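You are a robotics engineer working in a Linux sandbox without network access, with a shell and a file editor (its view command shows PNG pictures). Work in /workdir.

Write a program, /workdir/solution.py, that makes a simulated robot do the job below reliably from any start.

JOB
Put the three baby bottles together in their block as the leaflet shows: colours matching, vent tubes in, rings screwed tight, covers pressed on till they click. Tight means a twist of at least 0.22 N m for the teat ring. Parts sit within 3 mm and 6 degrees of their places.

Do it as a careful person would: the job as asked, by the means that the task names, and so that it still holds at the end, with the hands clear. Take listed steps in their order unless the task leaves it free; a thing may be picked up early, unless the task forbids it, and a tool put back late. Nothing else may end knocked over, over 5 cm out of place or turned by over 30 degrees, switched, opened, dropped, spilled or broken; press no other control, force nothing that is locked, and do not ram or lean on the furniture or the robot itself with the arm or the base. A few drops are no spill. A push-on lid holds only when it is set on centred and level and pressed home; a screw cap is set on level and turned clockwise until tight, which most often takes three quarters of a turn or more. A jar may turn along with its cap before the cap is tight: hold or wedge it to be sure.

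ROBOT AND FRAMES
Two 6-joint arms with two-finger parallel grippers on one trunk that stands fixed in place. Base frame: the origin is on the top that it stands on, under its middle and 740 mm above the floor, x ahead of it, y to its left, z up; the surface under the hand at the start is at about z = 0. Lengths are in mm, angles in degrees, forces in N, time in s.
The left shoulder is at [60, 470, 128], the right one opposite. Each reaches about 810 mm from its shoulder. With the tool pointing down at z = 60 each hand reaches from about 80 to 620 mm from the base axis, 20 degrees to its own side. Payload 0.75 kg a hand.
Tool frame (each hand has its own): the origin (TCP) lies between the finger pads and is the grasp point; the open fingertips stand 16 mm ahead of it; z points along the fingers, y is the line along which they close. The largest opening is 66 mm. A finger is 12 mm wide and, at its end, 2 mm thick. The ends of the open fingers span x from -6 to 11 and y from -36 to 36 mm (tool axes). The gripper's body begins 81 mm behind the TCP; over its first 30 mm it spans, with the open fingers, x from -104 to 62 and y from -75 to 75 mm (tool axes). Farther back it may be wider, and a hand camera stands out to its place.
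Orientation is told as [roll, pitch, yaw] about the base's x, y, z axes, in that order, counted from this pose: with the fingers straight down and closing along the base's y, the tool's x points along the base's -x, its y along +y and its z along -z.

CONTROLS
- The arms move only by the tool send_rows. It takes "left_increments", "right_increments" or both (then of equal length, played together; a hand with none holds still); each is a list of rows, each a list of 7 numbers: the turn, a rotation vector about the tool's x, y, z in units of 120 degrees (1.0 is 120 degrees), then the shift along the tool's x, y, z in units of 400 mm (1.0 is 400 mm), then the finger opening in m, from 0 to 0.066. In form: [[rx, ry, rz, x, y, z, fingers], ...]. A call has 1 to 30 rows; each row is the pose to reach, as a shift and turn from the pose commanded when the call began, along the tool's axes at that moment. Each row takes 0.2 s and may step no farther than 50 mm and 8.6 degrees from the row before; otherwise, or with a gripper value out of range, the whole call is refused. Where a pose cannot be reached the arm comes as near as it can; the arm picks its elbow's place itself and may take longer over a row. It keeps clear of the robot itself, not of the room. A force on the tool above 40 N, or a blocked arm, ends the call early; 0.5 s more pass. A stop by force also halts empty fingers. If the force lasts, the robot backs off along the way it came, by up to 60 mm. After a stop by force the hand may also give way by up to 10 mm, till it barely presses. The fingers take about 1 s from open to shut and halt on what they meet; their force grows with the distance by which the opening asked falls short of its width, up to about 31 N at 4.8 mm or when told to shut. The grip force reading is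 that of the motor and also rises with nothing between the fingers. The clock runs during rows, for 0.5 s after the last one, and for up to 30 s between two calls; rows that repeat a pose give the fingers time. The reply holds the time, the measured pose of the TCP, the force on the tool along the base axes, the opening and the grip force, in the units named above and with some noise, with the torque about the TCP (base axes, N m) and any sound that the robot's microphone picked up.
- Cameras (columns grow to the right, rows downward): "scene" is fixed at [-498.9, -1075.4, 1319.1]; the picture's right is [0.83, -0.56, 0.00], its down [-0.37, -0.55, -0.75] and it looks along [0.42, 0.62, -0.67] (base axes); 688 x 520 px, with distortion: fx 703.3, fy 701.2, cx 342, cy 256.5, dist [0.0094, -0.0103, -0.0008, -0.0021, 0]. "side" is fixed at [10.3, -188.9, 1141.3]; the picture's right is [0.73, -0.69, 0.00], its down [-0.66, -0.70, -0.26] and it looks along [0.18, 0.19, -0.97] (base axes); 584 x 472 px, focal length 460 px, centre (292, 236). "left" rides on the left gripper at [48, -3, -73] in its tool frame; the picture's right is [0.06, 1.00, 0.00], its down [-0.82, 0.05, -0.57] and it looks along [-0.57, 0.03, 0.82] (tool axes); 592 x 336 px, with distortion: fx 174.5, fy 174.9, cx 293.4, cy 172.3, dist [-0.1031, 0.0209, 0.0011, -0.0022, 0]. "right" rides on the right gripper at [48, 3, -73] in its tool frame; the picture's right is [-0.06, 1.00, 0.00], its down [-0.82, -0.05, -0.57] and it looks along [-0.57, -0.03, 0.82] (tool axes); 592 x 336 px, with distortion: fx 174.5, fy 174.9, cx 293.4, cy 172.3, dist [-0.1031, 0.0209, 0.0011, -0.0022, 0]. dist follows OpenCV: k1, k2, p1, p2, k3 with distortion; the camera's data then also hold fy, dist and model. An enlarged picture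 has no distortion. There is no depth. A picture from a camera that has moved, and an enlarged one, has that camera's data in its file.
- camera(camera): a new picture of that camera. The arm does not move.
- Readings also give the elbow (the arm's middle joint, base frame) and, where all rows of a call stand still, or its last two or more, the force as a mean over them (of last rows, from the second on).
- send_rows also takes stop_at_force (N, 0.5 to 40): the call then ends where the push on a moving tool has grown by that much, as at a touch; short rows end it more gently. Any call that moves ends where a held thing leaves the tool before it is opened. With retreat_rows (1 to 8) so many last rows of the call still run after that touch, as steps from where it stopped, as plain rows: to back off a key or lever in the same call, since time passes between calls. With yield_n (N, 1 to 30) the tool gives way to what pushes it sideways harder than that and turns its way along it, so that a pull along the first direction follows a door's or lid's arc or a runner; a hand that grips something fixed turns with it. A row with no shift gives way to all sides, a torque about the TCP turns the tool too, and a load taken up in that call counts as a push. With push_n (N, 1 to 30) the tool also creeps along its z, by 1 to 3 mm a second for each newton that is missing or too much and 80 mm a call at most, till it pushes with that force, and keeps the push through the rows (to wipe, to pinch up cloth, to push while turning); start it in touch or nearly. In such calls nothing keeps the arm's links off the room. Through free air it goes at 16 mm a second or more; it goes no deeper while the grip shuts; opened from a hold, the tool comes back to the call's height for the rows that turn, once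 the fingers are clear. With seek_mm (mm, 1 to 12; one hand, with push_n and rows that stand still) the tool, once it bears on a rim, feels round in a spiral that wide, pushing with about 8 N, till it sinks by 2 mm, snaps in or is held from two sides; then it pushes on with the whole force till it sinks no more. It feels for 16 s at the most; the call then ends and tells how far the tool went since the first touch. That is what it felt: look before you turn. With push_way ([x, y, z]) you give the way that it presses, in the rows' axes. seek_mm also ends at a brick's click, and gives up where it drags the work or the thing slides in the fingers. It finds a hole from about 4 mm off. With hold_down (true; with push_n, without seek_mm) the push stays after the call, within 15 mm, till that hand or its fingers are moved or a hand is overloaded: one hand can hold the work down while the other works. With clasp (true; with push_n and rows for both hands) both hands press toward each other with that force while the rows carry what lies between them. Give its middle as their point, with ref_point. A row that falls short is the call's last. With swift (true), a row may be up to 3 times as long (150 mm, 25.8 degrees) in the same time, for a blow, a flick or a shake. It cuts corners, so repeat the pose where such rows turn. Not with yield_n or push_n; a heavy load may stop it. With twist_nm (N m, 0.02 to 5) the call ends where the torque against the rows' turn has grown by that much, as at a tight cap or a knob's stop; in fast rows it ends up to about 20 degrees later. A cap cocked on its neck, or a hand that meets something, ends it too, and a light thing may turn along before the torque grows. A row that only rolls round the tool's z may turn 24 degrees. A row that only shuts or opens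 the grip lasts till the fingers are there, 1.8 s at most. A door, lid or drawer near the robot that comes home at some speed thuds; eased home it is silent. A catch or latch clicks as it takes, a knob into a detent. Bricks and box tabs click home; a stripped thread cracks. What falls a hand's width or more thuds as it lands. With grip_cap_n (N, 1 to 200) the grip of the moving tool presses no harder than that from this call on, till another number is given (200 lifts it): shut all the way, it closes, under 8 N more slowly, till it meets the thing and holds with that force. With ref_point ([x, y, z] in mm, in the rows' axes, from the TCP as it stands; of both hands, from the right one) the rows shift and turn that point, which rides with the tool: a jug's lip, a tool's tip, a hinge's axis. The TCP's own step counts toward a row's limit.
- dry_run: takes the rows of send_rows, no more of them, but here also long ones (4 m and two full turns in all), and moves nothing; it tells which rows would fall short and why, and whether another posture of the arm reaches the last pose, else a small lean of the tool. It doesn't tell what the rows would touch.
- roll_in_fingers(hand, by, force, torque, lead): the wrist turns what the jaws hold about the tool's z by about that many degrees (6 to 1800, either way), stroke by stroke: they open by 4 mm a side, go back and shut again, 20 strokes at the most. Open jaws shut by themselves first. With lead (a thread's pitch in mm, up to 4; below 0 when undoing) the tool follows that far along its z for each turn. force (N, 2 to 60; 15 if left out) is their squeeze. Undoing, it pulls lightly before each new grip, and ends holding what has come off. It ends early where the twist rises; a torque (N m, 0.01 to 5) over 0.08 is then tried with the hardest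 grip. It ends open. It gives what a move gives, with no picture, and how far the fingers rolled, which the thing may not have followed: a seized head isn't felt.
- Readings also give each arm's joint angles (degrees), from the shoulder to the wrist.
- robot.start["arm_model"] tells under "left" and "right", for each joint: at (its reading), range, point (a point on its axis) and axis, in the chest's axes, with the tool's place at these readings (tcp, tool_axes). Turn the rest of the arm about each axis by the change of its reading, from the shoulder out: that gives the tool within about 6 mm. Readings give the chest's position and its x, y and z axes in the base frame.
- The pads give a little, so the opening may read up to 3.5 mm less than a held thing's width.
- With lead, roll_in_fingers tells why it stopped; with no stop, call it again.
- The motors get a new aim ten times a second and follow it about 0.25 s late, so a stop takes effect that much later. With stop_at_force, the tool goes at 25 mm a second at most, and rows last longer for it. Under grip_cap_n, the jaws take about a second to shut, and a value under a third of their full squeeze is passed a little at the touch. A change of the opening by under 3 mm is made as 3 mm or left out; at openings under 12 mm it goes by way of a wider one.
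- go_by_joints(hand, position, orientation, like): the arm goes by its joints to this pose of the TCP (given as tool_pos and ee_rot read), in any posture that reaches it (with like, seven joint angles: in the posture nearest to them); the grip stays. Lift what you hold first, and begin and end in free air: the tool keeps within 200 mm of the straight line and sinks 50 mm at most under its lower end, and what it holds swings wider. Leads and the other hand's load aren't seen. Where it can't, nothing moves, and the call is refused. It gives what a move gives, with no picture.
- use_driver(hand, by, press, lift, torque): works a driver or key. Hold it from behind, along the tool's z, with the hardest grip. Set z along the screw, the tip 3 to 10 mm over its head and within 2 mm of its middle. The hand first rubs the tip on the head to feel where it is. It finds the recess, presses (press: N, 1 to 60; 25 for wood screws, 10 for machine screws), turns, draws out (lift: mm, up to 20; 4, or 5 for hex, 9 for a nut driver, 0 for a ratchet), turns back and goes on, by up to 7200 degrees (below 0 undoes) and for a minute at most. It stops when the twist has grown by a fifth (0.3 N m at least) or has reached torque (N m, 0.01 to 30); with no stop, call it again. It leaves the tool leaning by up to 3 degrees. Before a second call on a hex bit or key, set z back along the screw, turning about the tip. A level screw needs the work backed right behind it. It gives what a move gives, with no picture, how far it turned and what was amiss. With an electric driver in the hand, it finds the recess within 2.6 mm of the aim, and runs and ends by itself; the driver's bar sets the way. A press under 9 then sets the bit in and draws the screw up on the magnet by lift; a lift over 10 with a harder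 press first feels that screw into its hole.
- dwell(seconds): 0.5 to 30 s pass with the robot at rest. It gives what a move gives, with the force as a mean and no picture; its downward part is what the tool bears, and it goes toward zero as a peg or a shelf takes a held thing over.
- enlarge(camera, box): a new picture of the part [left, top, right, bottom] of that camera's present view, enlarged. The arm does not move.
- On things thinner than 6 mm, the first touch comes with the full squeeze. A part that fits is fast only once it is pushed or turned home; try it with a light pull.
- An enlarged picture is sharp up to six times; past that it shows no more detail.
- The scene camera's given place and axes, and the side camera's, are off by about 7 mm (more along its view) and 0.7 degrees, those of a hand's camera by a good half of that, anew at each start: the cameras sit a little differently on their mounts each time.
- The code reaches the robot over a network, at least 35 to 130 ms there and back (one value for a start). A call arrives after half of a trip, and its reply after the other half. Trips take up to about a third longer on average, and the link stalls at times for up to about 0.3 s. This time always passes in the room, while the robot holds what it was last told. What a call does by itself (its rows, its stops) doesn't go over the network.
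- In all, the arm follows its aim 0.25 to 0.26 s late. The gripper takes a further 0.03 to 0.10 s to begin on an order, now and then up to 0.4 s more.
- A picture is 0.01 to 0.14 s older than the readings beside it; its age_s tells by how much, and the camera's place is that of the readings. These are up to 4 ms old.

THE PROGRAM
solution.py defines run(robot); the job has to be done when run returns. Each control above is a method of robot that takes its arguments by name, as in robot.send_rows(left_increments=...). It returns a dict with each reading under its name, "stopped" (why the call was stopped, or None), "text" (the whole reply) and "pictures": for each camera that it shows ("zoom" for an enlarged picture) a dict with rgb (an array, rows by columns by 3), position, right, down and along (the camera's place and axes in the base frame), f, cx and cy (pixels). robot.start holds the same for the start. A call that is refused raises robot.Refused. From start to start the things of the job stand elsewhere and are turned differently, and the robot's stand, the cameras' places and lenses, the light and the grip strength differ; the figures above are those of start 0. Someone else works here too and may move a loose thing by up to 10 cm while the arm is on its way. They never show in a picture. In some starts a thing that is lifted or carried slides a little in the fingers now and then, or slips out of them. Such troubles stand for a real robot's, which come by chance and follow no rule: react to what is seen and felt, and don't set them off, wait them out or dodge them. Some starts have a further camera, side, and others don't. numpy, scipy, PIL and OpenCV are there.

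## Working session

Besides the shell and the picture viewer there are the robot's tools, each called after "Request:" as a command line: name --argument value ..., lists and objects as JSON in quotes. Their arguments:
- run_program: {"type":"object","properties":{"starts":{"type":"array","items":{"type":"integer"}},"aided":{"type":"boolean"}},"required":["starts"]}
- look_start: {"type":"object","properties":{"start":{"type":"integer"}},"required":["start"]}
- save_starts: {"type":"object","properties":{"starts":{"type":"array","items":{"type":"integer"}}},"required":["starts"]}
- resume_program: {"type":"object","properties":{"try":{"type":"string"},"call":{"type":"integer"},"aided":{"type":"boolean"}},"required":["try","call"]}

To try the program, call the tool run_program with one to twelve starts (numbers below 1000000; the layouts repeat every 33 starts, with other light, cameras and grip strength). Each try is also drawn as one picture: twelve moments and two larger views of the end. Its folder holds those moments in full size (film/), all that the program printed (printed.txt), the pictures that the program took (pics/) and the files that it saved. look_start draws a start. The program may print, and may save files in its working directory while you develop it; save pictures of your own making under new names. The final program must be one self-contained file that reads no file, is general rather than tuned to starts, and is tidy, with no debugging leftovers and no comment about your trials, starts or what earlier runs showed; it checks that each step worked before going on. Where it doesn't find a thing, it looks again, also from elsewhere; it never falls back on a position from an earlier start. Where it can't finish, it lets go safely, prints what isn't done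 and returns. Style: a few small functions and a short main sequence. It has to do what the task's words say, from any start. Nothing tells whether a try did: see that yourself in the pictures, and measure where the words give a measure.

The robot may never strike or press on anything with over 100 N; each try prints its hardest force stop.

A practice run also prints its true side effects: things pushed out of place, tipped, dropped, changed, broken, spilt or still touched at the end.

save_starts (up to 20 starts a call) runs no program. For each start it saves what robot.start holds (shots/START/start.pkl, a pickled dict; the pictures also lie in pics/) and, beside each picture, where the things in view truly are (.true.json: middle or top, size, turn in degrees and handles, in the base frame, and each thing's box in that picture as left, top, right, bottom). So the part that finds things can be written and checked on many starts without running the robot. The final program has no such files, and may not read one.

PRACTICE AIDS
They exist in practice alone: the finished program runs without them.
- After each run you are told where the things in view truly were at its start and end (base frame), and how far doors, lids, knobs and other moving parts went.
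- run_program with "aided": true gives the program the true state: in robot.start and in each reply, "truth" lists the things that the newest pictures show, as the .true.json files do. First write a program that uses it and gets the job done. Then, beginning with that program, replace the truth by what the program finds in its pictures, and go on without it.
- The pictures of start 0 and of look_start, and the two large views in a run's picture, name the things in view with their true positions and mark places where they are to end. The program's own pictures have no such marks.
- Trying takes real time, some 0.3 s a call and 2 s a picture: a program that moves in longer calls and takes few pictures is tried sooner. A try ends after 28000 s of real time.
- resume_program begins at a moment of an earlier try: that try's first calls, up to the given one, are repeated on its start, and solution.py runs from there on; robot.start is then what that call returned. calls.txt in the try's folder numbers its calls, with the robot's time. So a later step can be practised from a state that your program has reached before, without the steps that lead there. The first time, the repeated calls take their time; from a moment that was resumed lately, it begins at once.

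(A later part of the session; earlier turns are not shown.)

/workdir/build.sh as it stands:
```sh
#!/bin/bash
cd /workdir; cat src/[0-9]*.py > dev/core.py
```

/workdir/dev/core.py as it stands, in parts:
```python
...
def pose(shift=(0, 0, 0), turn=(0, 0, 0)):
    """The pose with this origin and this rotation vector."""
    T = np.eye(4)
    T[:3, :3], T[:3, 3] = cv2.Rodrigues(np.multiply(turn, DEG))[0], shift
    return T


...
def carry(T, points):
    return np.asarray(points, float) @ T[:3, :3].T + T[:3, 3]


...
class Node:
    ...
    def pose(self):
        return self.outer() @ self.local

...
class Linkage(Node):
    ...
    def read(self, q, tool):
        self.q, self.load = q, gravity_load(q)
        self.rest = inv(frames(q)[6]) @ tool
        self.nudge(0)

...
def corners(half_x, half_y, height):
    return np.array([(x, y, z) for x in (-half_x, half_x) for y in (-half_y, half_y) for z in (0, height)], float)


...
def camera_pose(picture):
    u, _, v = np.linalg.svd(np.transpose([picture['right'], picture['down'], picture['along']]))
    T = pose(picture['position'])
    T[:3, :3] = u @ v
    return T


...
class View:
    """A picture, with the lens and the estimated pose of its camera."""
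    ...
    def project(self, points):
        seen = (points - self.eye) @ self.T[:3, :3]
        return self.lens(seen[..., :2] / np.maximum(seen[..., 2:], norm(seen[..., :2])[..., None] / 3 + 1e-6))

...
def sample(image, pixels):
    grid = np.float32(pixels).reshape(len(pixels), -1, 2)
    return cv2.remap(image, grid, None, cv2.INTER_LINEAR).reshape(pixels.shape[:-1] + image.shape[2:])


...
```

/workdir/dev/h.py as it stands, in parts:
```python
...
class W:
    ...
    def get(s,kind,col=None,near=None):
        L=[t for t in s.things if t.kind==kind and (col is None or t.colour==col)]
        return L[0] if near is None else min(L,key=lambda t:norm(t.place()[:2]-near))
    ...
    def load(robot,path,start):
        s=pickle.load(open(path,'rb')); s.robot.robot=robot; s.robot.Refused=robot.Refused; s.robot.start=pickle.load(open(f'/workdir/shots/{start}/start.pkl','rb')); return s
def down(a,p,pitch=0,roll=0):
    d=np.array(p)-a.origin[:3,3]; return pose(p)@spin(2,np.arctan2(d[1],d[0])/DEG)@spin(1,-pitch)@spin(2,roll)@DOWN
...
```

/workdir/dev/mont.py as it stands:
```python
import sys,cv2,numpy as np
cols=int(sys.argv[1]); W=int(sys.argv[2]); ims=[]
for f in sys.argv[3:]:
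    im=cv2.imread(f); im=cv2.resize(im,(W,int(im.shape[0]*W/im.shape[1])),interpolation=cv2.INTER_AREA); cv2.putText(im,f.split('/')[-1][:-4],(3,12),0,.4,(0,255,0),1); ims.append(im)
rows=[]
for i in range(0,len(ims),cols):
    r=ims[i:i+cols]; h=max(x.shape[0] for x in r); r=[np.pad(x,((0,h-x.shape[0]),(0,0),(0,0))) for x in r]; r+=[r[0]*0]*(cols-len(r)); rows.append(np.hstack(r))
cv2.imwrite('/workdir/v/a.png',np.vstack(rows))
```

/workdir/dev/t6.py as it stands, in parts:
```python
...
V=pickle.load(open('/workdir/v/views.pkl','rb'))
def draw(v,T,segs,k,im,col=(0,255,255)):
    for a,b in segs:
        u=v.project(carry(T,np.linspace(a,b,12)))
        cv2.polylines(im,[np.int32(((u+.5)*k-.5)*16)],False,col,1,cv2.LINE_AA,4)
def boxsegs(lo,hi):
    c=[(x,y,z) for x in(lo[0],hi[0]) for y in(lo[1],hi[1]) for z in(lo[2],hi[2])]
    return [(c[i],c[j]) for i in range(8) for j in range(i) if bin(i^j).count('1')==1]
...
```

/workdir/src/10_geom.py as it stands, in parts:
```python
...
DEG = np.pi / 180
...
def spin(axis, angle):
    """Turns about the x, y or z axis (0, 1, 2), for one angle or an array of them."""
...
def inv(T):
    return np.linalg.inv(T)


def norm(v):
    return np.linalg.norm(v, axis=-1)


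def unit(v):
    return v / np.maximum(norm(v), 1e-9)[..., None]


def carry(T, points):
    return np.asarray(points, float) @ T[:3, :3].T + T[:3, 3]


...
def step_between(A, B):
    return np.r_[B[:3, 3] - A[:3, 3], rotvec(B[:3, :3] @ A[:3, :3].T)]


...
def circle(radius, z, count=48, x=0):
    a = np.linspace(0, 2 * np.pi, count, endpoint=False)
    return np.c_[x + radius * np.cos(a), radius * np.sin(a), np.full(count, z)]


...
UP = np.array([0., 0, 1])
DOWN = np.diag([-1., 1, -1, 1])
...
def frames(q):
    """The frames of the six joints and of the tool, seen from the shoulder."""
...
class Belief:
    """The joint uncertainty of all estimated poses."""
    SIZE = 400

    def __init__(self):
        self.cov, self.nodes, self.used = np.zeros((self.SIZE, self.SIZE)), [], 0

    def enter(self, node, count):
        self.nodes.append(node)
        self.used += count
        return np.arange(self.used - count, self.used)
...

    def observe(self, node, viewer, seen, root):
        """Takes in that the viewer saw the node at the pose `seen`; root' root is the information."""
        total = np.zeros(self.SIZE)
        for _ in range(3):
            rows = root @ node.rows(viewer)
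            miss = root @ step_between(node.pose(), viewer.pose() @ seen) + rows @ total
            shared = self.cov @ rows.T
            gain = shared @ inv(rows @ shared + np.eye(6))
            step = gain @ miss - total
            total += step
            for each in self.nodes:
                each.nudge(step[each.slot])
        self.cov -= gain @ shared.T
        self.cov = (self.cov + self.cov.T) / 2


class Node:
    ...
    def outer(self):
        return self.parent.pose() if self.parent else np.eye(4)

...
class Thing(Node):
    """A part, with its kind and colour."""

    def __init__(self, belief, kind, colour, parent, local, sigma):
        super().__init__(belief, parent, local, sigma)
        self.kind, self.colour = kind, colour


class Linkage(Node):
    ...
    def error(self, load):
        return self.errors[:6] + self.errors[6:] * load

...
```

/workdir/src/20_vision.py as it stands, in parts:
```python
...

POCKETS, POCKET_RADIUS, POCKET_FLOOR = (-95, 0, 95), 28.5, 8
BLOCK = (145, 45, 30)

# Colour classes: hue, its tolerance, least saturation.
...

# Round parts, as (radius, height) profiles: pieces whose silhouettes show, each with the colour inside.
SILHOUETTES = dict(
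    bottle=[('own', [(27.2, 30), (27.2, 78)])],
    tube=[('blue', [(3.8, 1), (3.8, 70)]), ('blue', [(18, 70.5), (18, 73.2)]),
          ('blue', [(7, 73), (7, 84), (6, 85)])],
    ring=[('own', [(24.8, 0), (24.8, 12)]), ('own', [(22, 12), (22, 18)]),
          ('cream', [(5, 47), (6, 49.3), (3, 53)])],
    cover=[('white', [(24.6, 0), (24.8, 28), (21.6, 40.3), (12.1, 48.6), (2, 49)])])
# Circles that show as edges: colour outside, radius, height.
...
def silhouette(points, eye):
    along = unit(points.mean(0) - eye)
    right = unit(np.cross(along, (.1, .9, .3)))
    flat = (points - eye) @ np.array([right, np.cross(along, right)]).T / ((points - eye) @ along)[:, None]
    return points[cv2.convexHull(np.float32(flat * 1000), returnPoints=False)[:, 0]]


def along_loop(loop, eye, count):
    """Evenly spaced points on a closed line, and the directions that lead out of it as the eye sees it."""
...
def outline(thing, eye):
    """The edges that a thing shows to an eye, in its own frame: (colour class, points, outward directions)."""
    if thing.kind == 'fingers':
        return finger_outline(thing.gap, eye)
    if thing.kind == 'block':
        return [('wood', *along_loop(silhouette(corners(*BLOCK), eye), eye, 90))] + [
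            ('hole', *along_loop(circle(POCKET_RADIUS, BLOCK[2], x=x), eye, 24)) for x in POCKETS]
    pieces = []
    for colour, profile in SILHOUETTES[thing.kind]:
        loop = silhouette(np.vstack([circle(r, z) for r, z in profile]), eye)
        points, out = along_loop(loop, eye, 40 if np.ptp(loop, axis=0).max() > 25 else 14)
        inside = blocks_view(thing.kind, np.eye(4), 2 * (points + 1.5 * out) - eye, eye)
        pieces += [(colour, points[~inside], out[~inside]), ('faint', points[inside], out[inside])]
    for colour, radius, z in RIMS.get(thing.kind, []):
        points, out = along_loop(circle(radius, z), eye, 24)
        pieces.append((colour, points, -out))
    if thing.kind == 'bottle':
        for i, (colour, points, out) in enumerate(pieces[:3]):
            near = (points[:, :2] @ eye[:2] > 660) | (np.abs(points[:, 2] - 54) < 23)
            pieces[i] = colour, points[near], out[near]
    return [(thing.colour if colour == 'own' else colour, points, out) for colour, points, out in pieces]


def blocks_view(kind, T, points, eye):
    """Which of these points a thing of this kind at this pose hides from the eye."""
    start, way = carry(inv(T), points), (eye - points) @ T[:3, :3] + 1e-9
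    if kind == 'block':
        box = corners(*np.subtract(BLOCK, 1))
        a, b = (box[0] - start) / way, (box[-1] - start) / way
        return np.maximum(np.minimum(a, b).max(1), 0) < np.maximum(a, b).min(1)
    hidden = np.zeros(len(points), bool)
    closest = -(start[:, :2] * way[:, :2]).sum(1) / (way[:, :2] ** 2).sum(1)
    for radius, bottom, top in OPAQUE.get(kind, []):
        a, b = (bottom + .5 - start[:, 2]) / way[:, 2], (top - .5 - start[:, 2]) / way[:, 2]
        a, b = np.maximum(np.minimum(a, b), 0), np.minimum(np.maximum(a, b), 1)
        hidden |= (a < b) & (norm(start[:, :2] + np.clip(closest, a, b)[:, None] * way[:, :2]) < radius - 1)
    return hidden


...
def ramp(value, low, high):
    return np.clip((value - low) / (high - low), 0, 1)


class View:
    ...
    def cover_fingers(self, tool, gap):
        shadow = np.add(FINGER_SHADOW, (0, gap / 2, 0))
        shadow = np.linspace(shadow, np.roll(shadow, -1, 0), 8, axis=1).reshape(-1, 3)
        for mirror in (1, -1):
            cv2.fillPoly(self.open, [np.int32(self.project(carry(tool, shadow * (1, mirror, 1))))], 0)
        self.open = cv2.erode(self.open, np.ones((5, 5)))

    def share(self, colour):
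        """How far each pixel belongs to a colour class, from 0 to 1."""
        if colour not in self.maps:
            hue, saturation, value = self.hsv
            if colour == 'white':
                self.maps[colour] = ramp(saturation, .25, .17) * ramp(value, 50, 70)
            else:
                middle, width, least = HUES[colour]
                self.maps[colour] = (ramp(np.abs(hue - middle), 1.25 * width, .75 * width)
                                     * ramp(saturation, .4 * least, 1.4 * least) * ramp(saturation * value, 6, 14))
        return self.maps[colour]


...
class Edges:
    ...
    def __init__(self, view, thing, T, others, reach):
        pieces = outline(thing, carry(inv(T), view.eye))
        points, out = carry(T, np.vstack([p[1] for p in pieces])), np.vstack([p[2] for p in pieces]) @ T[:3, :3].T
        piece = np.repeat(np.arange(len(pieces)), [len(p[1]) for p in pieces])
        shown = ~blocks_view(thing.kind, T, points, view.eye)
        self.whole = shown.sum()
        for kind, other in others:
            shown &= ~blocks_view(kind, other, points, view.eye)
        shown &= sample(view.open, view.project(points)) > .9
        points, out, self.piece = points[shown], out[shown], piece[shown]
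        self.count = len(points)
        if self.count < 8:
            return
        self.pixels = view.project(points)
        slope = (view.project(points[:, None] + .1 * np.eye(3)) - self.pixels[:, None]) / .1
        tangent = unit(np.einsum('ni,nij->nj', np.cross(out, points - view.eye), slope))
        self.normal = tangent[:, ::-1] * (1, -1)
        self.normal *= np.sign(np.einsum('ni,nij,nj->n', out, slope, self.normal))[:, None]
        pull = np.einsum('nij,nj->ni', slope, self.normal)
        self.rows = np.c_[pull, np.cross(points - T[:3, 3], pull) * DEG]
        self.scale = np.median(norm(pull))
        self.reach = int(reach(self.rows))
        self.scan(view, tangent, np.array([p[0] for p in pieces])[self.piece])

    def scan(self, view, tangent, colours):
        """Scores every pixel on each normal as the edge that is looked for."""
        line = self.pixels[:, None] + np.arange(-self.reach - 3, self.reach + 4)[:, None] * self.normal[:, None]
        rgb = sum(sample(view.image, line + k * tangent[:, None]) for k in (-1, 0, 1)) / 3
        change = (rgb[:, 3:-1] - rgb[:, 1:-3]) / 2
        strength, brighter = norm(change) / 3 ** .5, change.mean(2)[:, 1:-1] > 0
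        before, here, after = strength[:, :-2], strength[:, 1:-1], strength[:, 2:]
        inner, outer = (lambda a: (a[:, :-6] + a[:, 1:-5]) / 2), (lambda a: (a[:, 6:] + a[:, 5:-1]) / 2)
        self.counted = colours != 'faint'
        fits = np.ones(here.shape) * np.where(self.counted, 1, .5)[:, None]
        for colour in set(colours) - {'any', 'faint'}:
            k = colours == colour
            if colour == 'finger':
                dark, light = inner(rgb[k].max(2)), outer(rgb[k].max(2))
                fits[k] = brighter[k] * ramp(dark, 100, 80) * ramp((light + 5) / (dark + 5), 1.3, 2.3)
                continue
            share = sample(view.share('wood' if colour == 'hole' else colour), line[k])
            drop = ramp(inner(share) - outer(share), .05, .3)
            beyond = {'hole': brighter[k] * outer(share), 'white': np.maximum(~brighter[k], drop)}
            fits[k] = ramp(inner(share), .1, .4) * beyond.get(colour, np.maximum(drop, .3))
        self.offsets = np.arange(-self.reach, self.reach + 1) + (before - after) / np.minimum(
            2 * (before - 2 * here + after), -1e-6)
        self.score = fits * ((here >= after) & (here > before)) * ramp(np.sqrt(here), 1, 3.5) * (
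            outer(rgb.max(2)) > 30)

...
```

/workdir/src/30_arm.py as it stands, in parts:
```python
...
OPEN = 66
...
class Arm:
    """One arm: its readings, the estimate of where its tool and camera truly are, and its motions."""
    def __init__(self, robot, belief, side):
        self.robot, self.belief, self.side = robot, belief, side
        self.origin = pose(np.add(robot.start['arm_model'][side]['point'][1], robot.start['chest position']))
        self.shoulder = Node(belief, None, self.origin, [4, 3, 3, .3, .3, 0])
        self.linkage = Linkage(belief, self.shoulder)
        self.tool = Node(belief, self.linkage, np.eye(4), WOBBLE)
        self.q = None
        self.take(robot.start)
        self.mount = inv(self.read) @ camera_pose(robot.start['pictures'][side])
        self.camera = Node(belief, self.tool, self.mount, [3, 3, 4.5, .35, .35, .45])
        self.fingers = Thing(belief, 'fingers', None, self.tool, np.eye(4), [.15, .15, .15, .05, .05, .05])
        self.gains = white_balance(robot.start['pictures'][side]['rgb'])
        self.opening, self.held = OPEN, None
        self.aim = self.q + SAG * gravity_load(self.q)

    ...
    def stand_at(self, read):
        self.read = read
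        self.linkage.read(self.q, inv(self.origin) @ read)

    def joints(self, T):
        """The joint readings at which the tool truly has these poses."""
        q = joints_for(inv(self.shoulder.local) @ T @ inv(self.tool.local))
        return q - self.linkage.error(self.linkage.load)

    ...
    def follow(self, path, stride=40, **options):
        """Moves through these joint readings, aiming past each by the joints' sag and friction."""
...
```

View /workdir/v/a.png

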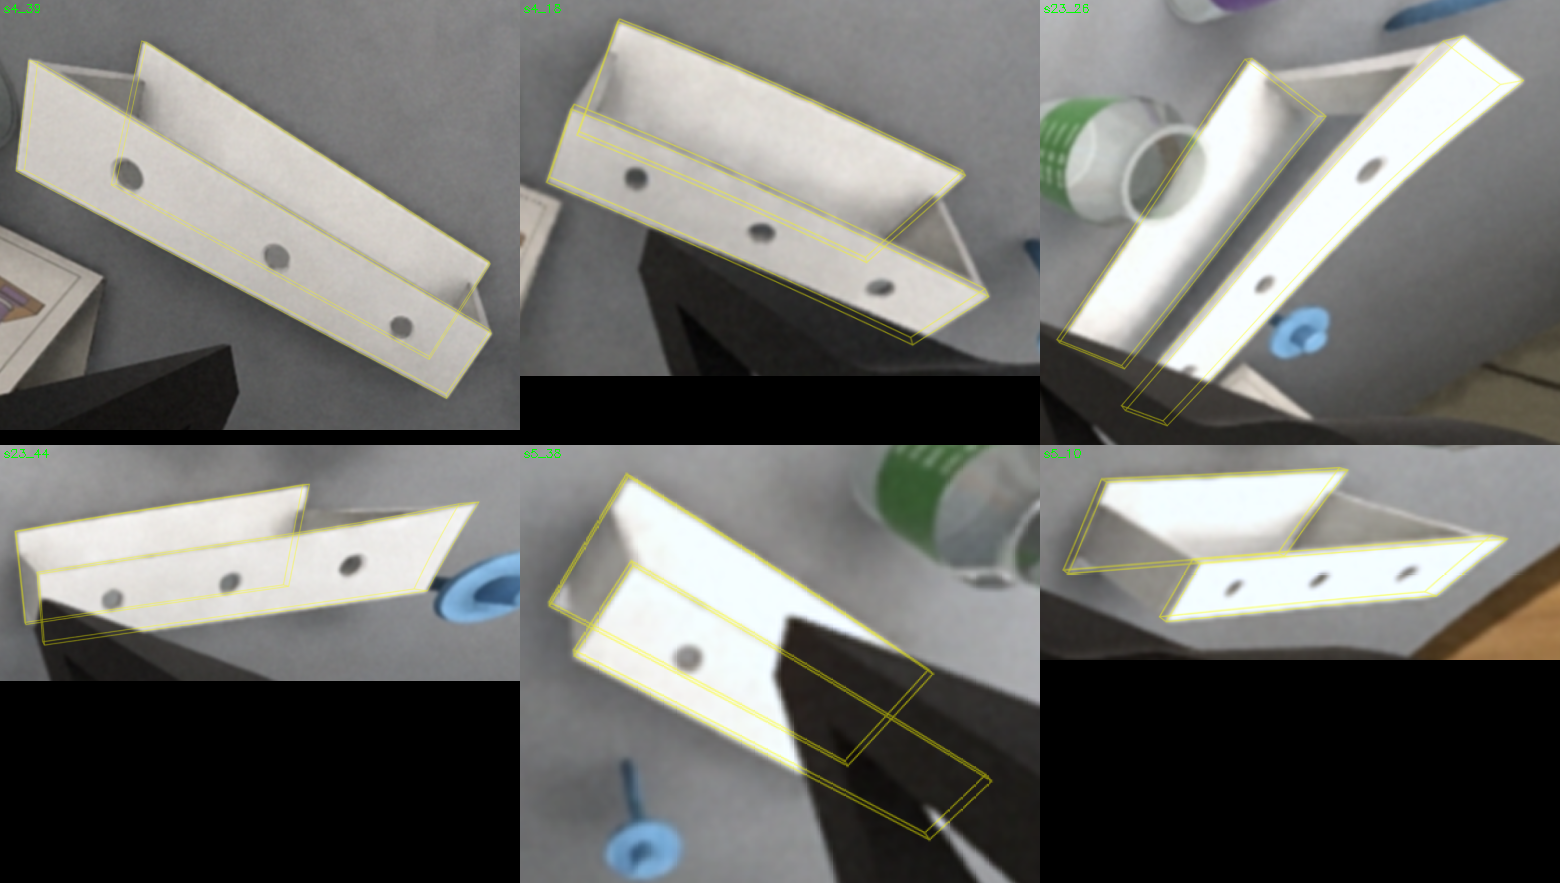

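```bash
cd /workdir; cat > dev/t7.py <<'E'
from h import *
exec(open('t6.py').read().split('out=[]')[0])
out=[]
for s,name in((4,'bottle leaflet'),(23,'bottle leaflet'),(5,'bottle leaflet')):
    st,views=V[s]; t=[t for t in st['truth'] if t['name']==name][0]; T=pose(np.array(t['centre'])*[1,1,0],(0,0,t['yaw']))
    c=[]
    P=np.array([(-210,-96.5,0),(210,-96.5,0),(210,40,265),(-210,40,265)])
    for i,v in enumerate(views):
        u=v.project(carry(T,np.linspace(P,np.roll(P,1,0),10).reshape(-1,3)))
        if i>8: c.append((sample(v.open*1.,u).sum(),i,u))
    for _,i,u in sorted(c,key=lambda x:-x[0])[:1]:
        v=views[i]; k=2; im=cv2.resize(v.image[:,:,::-1],None,fx=k,fy=k,interpolation=cv2.INTER_CUBIC); raw=im.copy()
        draw(v,T,boxsegs((-210,-96.5,0),(210,96.5,265)),k,im)
        f='/workdir/v/s%d_%d.png'%(s,i); cv2.imwrite(f,im); out.append(f)
    pic=st['pictures']['scene']; n=type('N',(),dict(pose=lambda x:camera_pose(pic)))(); v=View(pic,n,np.float32(1)); k=3
    im=cv2.resize(pic['rgb'][:,:,::-1],None,fx=k,fy=k,interpolation=cv2.INTER_CUBIC); draw(v,T,boxsegs((-210,-96.5,0),(210,96.5,265)),k,im); u=v.project(carry(T,corners(210,96,265)))
    lo=np.maximum(np.int32(u.min(0)*k-20),0); hi=np.int32(u.max(0)*k+20); f='/workdir/v/s%d_scene.png'%s; cv2.imwrite(f,im[lo[1]:hi[1],lo[0]:hi[0]]); out.append(f)
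print(' '.join(out[0::2]+out[1::2]))
E
cd dev; python3 mont.py 3 600 $(python3 t7.py)
```

```text
(no output)
```

View /workdir/v/a.png

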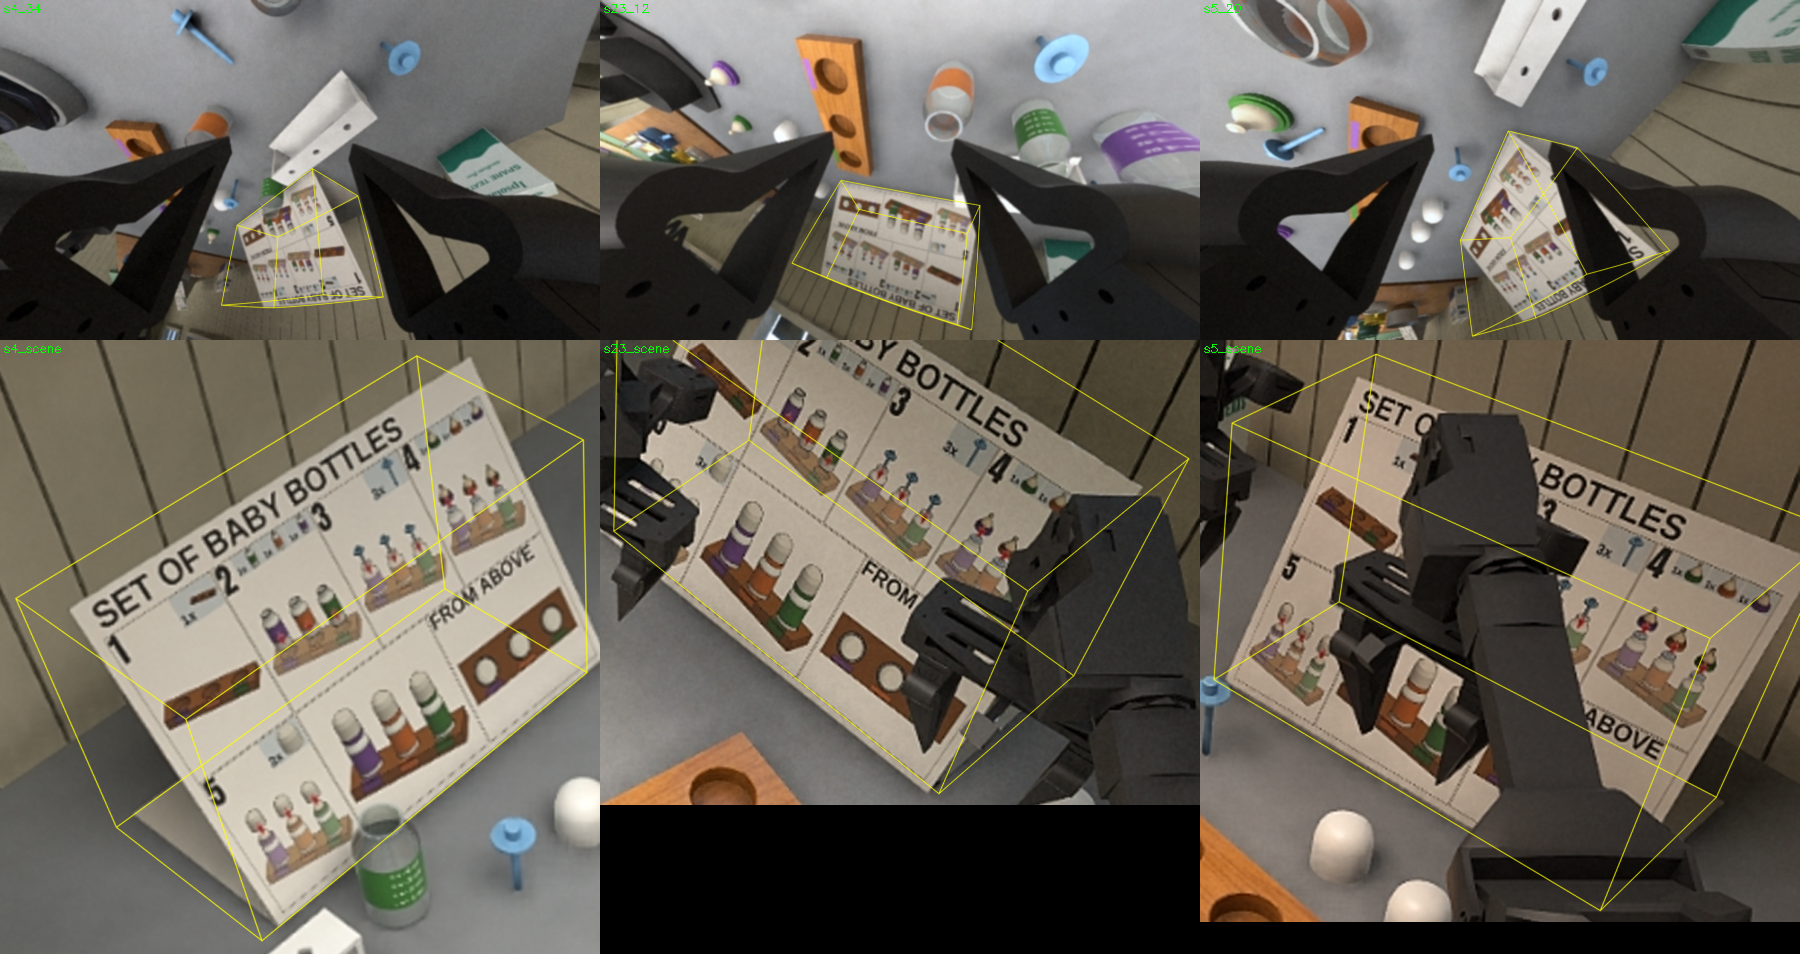

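```bash
cd /workdir; df -h . | tail -1; python3 - <<'E'
import re
p='src/20_vision.py'; s=open(p).read()
s=s.replace("""POCKETS, POCKET_RADIUS, POCKET_FLOOR = (-95, 0, 95), 28.5, 8
BLOCK = (145, 45, 30)
""","""POCKETS = (-95, 0, 95)
""")
s=s.replace("""# Round parts, as (radius""","""# Things made of boxes: the pose of each box's underside, its half length, half width and height.
BOXES = dict(block=[(pose(), 145, 45, 30)], leaflet=[(pose(turn=(-27, 0, 0)), 210, 2, 297)],
             stand=[(pose(), 100, 35, 5), (pose((0, 0, 79)), 100, 20, 5),
                    (pose((98, 0, 0)), 2, 20, 80), (pose((-98, 0, 0)), 2, 20, 80)])
# Round parts, as (radius""")
s=s.replace("tube=[('blue', [(3.8, 1), (3.8, 70)]), ('blue', [(18, 70.5), (18, 73.2)]),\n          ('blue', [(7, 73), (7, 84), (6, 85)])],","tube=[('own', [(3.8, 1), (3.8, 70)]), ('own', [(18, 70.5), (18, 73.2)]), ('own', [(7, 73), (7, 84), (6, 85)])],")
s=s.replace("cover=[('white', [","cover=[('own', [")
a=s.index("    if thing.kind == 'block':\n        return [('wood'"); b=s.index("        inside = blocks_view")
s=s[:a]+"""    hulls = [('own', carry(T, corners(*size))) for T, *size in BOXES.get(thing.kind, [])[:2]]
    hulls += [(colour, np.vstack([circle(r, z) for r, z in profile]))
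              for colour, profile in SILHOUETTES.get(thing.kind, [])]
    pieces = []
    for colour, hull in hulls:
        loop = silhouette(hull, eye)
        size = np.ptp(loop, axis=0).max()
        points, out = along_loop(loop, eye, 14 if size < 25 else 40 if size < 250 else 90)
"""+s[b:]
s=s.replace("""    if thing.kind == 'bottle':
        for i,""","""    if thing.kind == 'block':
        pieces += [('hole', *along_loop(circle(29, 30, x=x), eye, 24)) for x in POCKETS]
    if thing.kind == 'bottle':
        for i,""")
a=s.index("    if kind == 'block':\n        box"); b=s.index("    closest = ")
s=s[:a]+"""    hidden = np.zeros(len(points), bool)
    for box, *size in BOXES.get(kind, []):
        low, high = corners(*size)[[0, -1]] + [[1], [-1]]
        a, b = ((end - carry(inv(box), start)) / (way @ box[:3, :3]) for end in (low, high))
        hidden |= np.maximum(np.minimum(a, b).max(1), 0) < np.minimum(np.maximum(a, b).min(1), 1)
"""+s[b:]
s=s.replace("ramp(saturation, .25, .17) * ramp(value, 50, 70)","ramp(saturation, .27, .19) * ramp(value, 30, 50)")
s=s.replace("'white': np.maximum(~brighter[k], drop)}","'white': np.maximum(1 - .6 * brighter[k], drop)}")
s=s.replace("pieces = outline(thing, carry(inv(T), view.eye))","pieces = outline(thing, carry(inv(T), view.eye))")
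open(p,'w').write(s)
p='src/10_geom.py'; s=open(p).read()
s=s.replace("    SIZE = 400","    SIZE = 162")
s=s.replace("""    return np.linalg.norm(v, axis=-1)""","""    return np.sqrt(np.einsum('...i,...i', v, v))""")
s=s.replace("""    return np.asarray(points, float) @ T[:3, :3].T + T[:3, 3]
""","""    \"\"\"These points, given in the frame T (or in each of an array of frames), in the outer frame.\"\"\"
    shift = T[:3, 3] if T.ndim == 2 else T[..., None, :3, 3]
    return np.asarray(points, float) @ np.swapaxes(T[..., :3, :3], -1, -2) + shift


def shifted(T, shift):
    \"\"\"T, or an array of poses, moved by this shift or array of shifts.\"\"\"
    moves = np.zeros(np.shape(shift)[:-1] + (4, 4))
    moves[..., :3, 3] = shift
    return T + moves
""")
s=s.replace("""    def observe(self, node""","""    def surprise(self, node, viewer, seen, root):
        \"\"\"By how many standard deviations a sighting differs from what is believed.\"\"\"
        rows, miss = root @ node.rows(viewer), root @ step_between(node.pose(), viewer.pose() @ seen)
        return np.sqrt(miss @ inv(rows @ self.cov @ rows.T + np.eye(6)) @ miss)

    def observe(self, node""")
s=s.replace('''    """A part, with its kind and colour."""

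    def __init__(self, belief, kind, colour, parent, local, sigma):
        super().__init__(belief, parent, local, sigma)
        self.kind, self.colour = kind, colour
''','''    """Something that the cameras look for. Its credit grows with each sighting; at 0 its place is unknown."""

    def __init__(self, belief, kind, colour, parent=None, sigma=np.zeros(6)):
        super().__init__(belief, parent, np.eye(4), sigma)
        self.kind, self.colour = kind, colour
        self.credit, self.seen, self.handled = 0, False, False
''')
open(p,'w').write(s)
p='src/30_arm.py'; s=open(p).read()
s=s.replace("self.tool, np.eye(4), [.15,","self.tool, [.15,")
open(p,'w').write(s)
E
cat > src/40_plan.py <<'E'


# ---------------------------------------------------------------- keeping clear

class Trouble(Exception):
    """A step did not work."""


# Round bodies, as cylinders: radius, bottom, top.
BODIES = dict(bottle=[(27, 0, 95), (19, 95, 112)], tube=[(4, 0, 70), (18, 70.5, 73), (7, 73, 85)],
              ring=[(25, 0, 12), (22, 12, 18), (15, 18, 33), (6, 33, 50)], cover=[(25, 0, 49)],
              mast=[(48, 0, 45), (34, 45, 800)], shoulder=[(100, -128, -119), (60, -119, 40)])
# Balls that fill the hand: x, y, z in the tool frame and the radius. A finger's y counts from its pad.
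FINGER_BALLS = np.array([(.5, 1.5, 13, 3), (6, 1.5, 13, 3), (-1.5, 3.5, 3, 5), (6.5, 3.5, 3, 5), (-4, 6, -10, 8),
                         (6, 6, -10, 8), (-10, 11, -30, 14), (9, 11, -30, 14), (-14, 8, -58, 18), (9, 8, -58, 18)])
HAND_BALLS = np.array([(0, 0, -190, 42), (0, 0, -140, 40), (0, 0, -96, 32), (-50, 0, -105, 24), (50, 0, -82, 18),
                       (0, 52, -96, 28), (0, -52, -96, 28), (-92, 0, -110, 35)])
LOWEST, HIGHEST = np.array([(-150, -95, 18, -125, 14, -170), (150, 67, 160, 125, 121, 170)])
OVER_PARTS, CLUTTER_X, CLUTTER_Z = 115, 635, 165


def distance(kind, T, points):
    """How far these points lie outside a thing of this kind at this pose."""
    local = carry(inv(T), points)
    beyond = [np.abs(carry(inv(box), local) - (0, 0, z / 2)) - (x, y, z / 2) for box, x, y, z in BOXES.get(kind, [])]
    if kind in BODIES:
        flat = np.stack([norm(local[..., :2]), local[..., 2]], -1)
        beyond = [np.abs(flat - (0, (low + top) / 2)) - (radius, (top - low) / 2) for radius, low, top in BODIES[kind]]
    return np.min([norm(np.maximum(d, 0)) + np.minimum(d.max(-1), 0) for d in beyond], 0)


def surface(kind):
    """Points spread over a round part."""
    return np.vstack([circle(radius, z, 8 if radius > 10 else 2) for radius, low, top in BODIES[kind]
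                      for z in np.linspace(low, top, int(top - low) // 24 + 2)])


def room_for(points, obstacles):
    """How far each point is from the nearest obstacle. What may stand at the far edge only counts a little."""
    far = np.maximum(CLUTTER_X - points[..., 0], points[..., 2] - CLUTTER_Z)
    room = np.maximum(far, 6 + far / 25)
    for kind, T in obstacles:
        room = np.minimum(room, distance(kind, T, points))
    return room


def clearance(arm, q, obstacles, opening, load=None):
    """For an array of joint angles: the arm's least distance to anything, and its least height."""
    chain = [arm.shoulder.local @ T for T in frames(q + arm.linkage.error(arm.linkage.load))]
    finger = FINGER_BALLS + (0, opening / 2, 0, 0)
    balls = np.vstack([HAND_BALLS, finger, finger * (1, -1, 1, 1)])
    if load:
        balls = np.vstack([balls, np.pad(carry(load.local, surface(load.kind)), ((0, 0), (0, 1)))])
    hand = carry(chain[6], balls[:, :3])
    links = np.concatenate([carry(chain[1], [(0, 0, z) for z in (120, 180, 240, 300)]),
                            carry(chain[2], [(x, 0, 0) for x in (0, 50, 100, 150, 200)])], -2)
    points, radii = np.concatenate([hand, links], -2), np.r_[balls[:, 3], np.full(9, 36)]
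    own = norm(hand[..., 4:8, None, :] - links[..., None, :, :]) - balls[4:8, 3:] - 20
    return (np.minimum((room_for(points, obstacles) - radii).min(-1), own.min((-1, -2))),
            (points[..., 2] - radii).min(-1))


def strain(q):
    """How awkward these joint angles are; infinite beyond the joints' ranges."""
    cost = ((q[..., 3] / 70) ** 2 + (q[..., 5] / 200) ** 2 + (np.maximum(42 - q[..., 2], 0) / 14) ** 2
            + (np.maximum(40 - q[..., 4], 0) / 16) ** 2)
    return np.where(((q > LOWEST) & (q < HIGHEST)).all(-1), cost, np.inf)


def crowding(room, wanted=14):
    """What it costs to have only this much room; infinite at a touch."""
    return np.where(room > 1, 8 * (np.maximum(wanted - room, 0) / wanted) ** 2, np.inf)


def sweep_cost(arm, tools, obstacles, opening):
    """The cost of each sequence (first axis) of tool poses."""
    q = arm.joints(tools)
    cost = strain(q).max(0) + np.where(np.abs(np.diff(q, axis=0)).sum(0).max(-1) < 90, 0, np.inf)
    fine = np.isfinite(cost)
    if fine.any():
        room, height = clearance(arm, q[:, fine], obstacles, opening)
        cost[fine] += crowding(room.min(0)) + crowding(height.min(0) + .5, 3)
    return cost


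def route(arm, goal, obstacles):
    """Joint angles on the way to a tool pose: up, across above every loose part, and down."""
    def stops(T):
        inward = unit((arm.origin - T)[:3, 3] * (1, 1, 0))
        moves = [dz * UP + dr * inward for dz in (0, 45, 90, 140, 200, 270) for dr in (0, 50, 130, -60) if dz or not dr]
        q = arm.joints(shifted(T, moves))
        return q[np.isfinite(strain(q))]

    def leg(start, end, over):
        q = np.linspace(*np.broadcast_arrays(start, end), 14 if over else 7)
        room, height = clearance(arm, q, obstacles, arm.gap, arm.held)
        travel = np.diff(frames(q)[6][..., :3, 3], axis=0)
        low = np.maximum(OVER_PARTS + 20 - height, 0).mean(0) * np.maximum(norm(travel[..., :2]).sum(0) - 25, 0)
        tight = (np.maximum(25 - room, 0) ** 2).mean(0) + 300 * np.maximum(2 - room, 0).max(0)
        return norm(travel).sum(0) + 3 * tight + low / 4 + 300 * np.maximum(-height, 0).max(0), room.min(0)

    end = arm.joints(goal)
    if not np.isfinite(end).all():
        raise Trouble('a pose is out of reach')
    ups, downs = np.vstack([arm.q, stops(arm.tool.pose())]), np.vstack([end, stops(goal)])
    costs = leg(arm.q, ups, False)[0][:, None] + leg(downs, end, False)[0]
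    across, room = leg(ups[:, None], downs, True)
    i, j = np.unravel_index(np.argmin(costs + across), costs.shape)
    if room[i, j] < min(0, leg(arm.q, arm.q, False)[1] - 2):
        raise Trouble('there is no free way')
    return [ups[i], downs[j], end]


# ---------------------------------------------------------------- choosing grasps and vantage points

TURNS = spin(2, np.arange(0, 360, 10))


def vantage(arm, point, heading, height, obstacles):
    """The cost and pose of a tool that points at a spot from this height, best from near this heading."""
    lean = np.array([0, 12, 24, 36, 48])
    back = shifted(np.eye(4), -np.outer(height / np.cos(lean * DEG), UP))
    tools = pose(point) @ spin(2, heading) @ TURNS @ (spin(1, -lean) @ DOWN @ back)[:, None]
    off = np.abs((np.arange(0, 360, 10) + 180) % 360 - 180)
    cost = sweep_cost(arm, np.array([tools, shifted(tools, -15 * UP)]), obstacles, OPEN)
    cost += (off / 25) ** 2 + ((lean[:, None] - 18) / 18) ** 2
    best = np.unravel_index(np.argmin(cost), cost.shape)
    return cost[best], tools[best]
E
./build.sh; cat > dev/t8.py <<'E'
from h import *
st=pickle.load(open('/workdir/shots/0/start.pkl','rb')); R=type('R',(),dict(start=st)); b=Belief(); A=[Arm(R,b,s) for s in('left','right')]
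obs=[('mast',pose((-10,0,0)))]+[('shoulder',a.origin) for a in A]
G=np.mgrid[-60:640:10,-700:660:10].reshape(2,-1).T; G=np.c_[G,np.full(len(G),30)]; cover=np.zeros(len(G))
for a,sg in zip(A,(1,-1)):
    for p in [(230,60),(120,290),(380,260),(250,520),(470,480)]:
        p=np.array([p[0],p[1]*sg,0]); d=p-a.origin[:3,3]; t=time.time()
        c,T=vantage(a,p,np.arctan2(d[1],d[0])/DEG,310,obs); q=a.joints(T); t1=time.time(); r=route(a,T,obs)
        print(a.side,p,round(c,1),T[:3,3],q,'%.2f %.2f'%(t1-t,time.time()-t1),np.array(r[:2]).round()[:,1:3].ravel())
        a.q=q; a.stand_at(T); v=View(st['pictures'][a.side],a.camera,a.gains); v.cover_fingers(T,66)
        cover+=(sample(v.open,v.project(G))>.9)&(unit(v.eye-G)[:,2]>.66)
for row in cover.reshape(70,136)[::-4,::-2]: print(''.join(str(int(x)) for x in row))
E
cd dev; python3 t8.py
```

```text
/dev/vda        252G  2.4G   79G   3% /
left [230  60   0] 0.1 [204.8 120.9 310. ] [-67.5  -2.6  78.1   0.   92.4   0. ] 0.00 0.01 [-7. 78. -3. 78.]
left [120 290   0] 0.2 [ 99.2 352.5 310. ] [-71.6 -48.7 112.   -0.  104.6   0. ] 0.00 0.02 [ -3.  78. -35.  97.]
left [380 260   0] 0.1 [324.9 296.2 310. ] [-33.3 -14.2  90.4  -0.   91.8   0. ] 0.00 0.02 [-35.  97. -14.  90.]
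left [250 520   0] 0.1 [186.3 503.2 310. ] [ 14.7 -47.5 111.7   0.  103.8  -0. ] 0.00 0.02 [-14.  90. -34.  96.]
left [470 480   0] 0.1 [404.1 478.4 310. ] [ 1.4 -9.1 85.3  0.  91.8 -0. ] 0.00 0.02 [-34.  96.  -9.  85.]
right [230 -60   0] 0.1 [ 204.8 -120.9  310. ] [67.5 -2.6 78.2  0.  92.4  0. ] 0.00 0.04 [-4. 99. -3. 78.]
right [ 120 -290    0] 0.2 [  99.2 -352.5  310. ] [ 71.6 -48.7 112.1   0.  104.6  -0. ] 0.00 0.02 [ -3.  78. -35.  97.]
right [ 380 -260    0] 0.1 [ 324.9 -296.2  310. ] [ 33.3 -14.3  90.4   0.   91.8  -0. ] 0.00 0.02 [-35.  97. -14.  90.]
right [ 250 -520    0] 0.1 [ 186.3 -503.2  310. ] [-14.8 -47.5 111.7   0.  103.8  -0. ] 0.00 0.02 [-14.  90. -34.  96.]
right [ 470 -480    0] 0.1 [ 404.1 -478.4  310. ] [-1.4 -9.1 85.3 -0.  91.8  0. ] 0.00 0.02 [-34.  96.  -9.  85.]
00111111122211100001111100000000000000000011111000011222211111110000
00111222222222100002222211110000000000111122222200022222222221110000
11122222222222221133333333222200000022223333333222222222222222211111
12222333333322223333333333322221001222233333333333222223333332222111
33333333333222222333333333332221000222333333333332222223333333333311
22233344444333333455433333343220001223433333355544333334444433322222
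22222244444433444445444333443222222224444334455444444334444422222222
22222223333333333333333343433334443333333433343333333334333222222222
11111111222222333333333355443344444433445543333333332222221111111111
11111111122222222333334555544444444434455554333332222222211111111111
11111111122222222222233544444444444444444554322222222222211111111111
11111111112222222211112244444454444544444422111222222222111111111111
11111111111111111111111112233445445443322111111111111111111111111111
11111000000011111111111111233334444433221111111111111100000001111111
00000000000001111111111111233333223333321111111111111000000000000011
00000000000000111111111121112222222222111111111111110000000000000000
00000000000000011111111112111222222221122111111111110000000000000000
00000000000000011111111111221122222211221111111111100000000000000000
```

```bash
cd /workdir; python3 - <<'E'
p='src/40_plan.py'; s=open(p).read()
s=s.replace("OVER_PARTS, CLUTTER_X, CLUTTER_Z = 115, 635, 165","CLUTTER_X, CLUTTER_Z = 635, 165")
s=s.replace('''def route(arm, goal, obstacles):
    """Joint angles on the way to a tool pose: up, across above every loose part, and down."""''','''def route(arm, goal, obstacles, ceiling):
    """Joint angles on the way to a tool pose: up, across above the ceiling, and down."""''')
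s=s.replace("OVER_PARTS + 20 - height","ceiling - height")
open(p,'w').write(s)
E
./build.sh; cat > solution.py <<'E'
import sys; sys.path.insert(0,'/workdir/dev')
from h import *
def pack(pic):
    d=dict(pic); d['rgb']=cv2.imencode('.png',pic['rgb'])[1]; return d
def run(robot):
    b=Belief(); A=[Arm(robot,b,s) for s in('left','right')]
    obs=[('mast',pose((-10,0,0)))]+[('shoulder',a.origin) for a in A]; data=[]
    def park(a):
        a.follow(route(a,vantage(a,a.origin[:3,3]*[1,1,0]+[260,0,0],0,320,obs)[1],obs,285))
    park(A[1])
    for rnd,(turn,height) in enumerate(((0,310),(75,290))):
      for a,sg in zip(A,(1,-1)):
        for k,p in enumerate([(250,520),(470,480),(380,260),(230,60),(120,290)]):
            p=np.array([p[0],p[1]*sg,0]); d=p-a.origin[:3,3]
            c,T=vantage(a,p,np.arctan2(d[1],d[0])/DEG+turn*(-1)**k,height,obs); r=a.follow(route(a,T,obs,285))
            if r['stopped']: print(r['stopped'])
            for box in (None,[40,0,336,168],[256,0,552,168]):
                r=robot.camera(camera=a.side) if box is None else robot.enlarge(camera=a.side,box=box)
                pic=r['pictures'][a.side if box is None else 'zoom']
                data.append(dict(side=a.side,rnd=rnd,k=k,box=box,pic=pack(pic),r={k:v for k,v in r.items() if k not in('pictures',)},r0=a.reply))
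        park(a)
    pickle.dump((robot.start,data),open('data.pkl','wb'))
E
```

```text
(no output)
```

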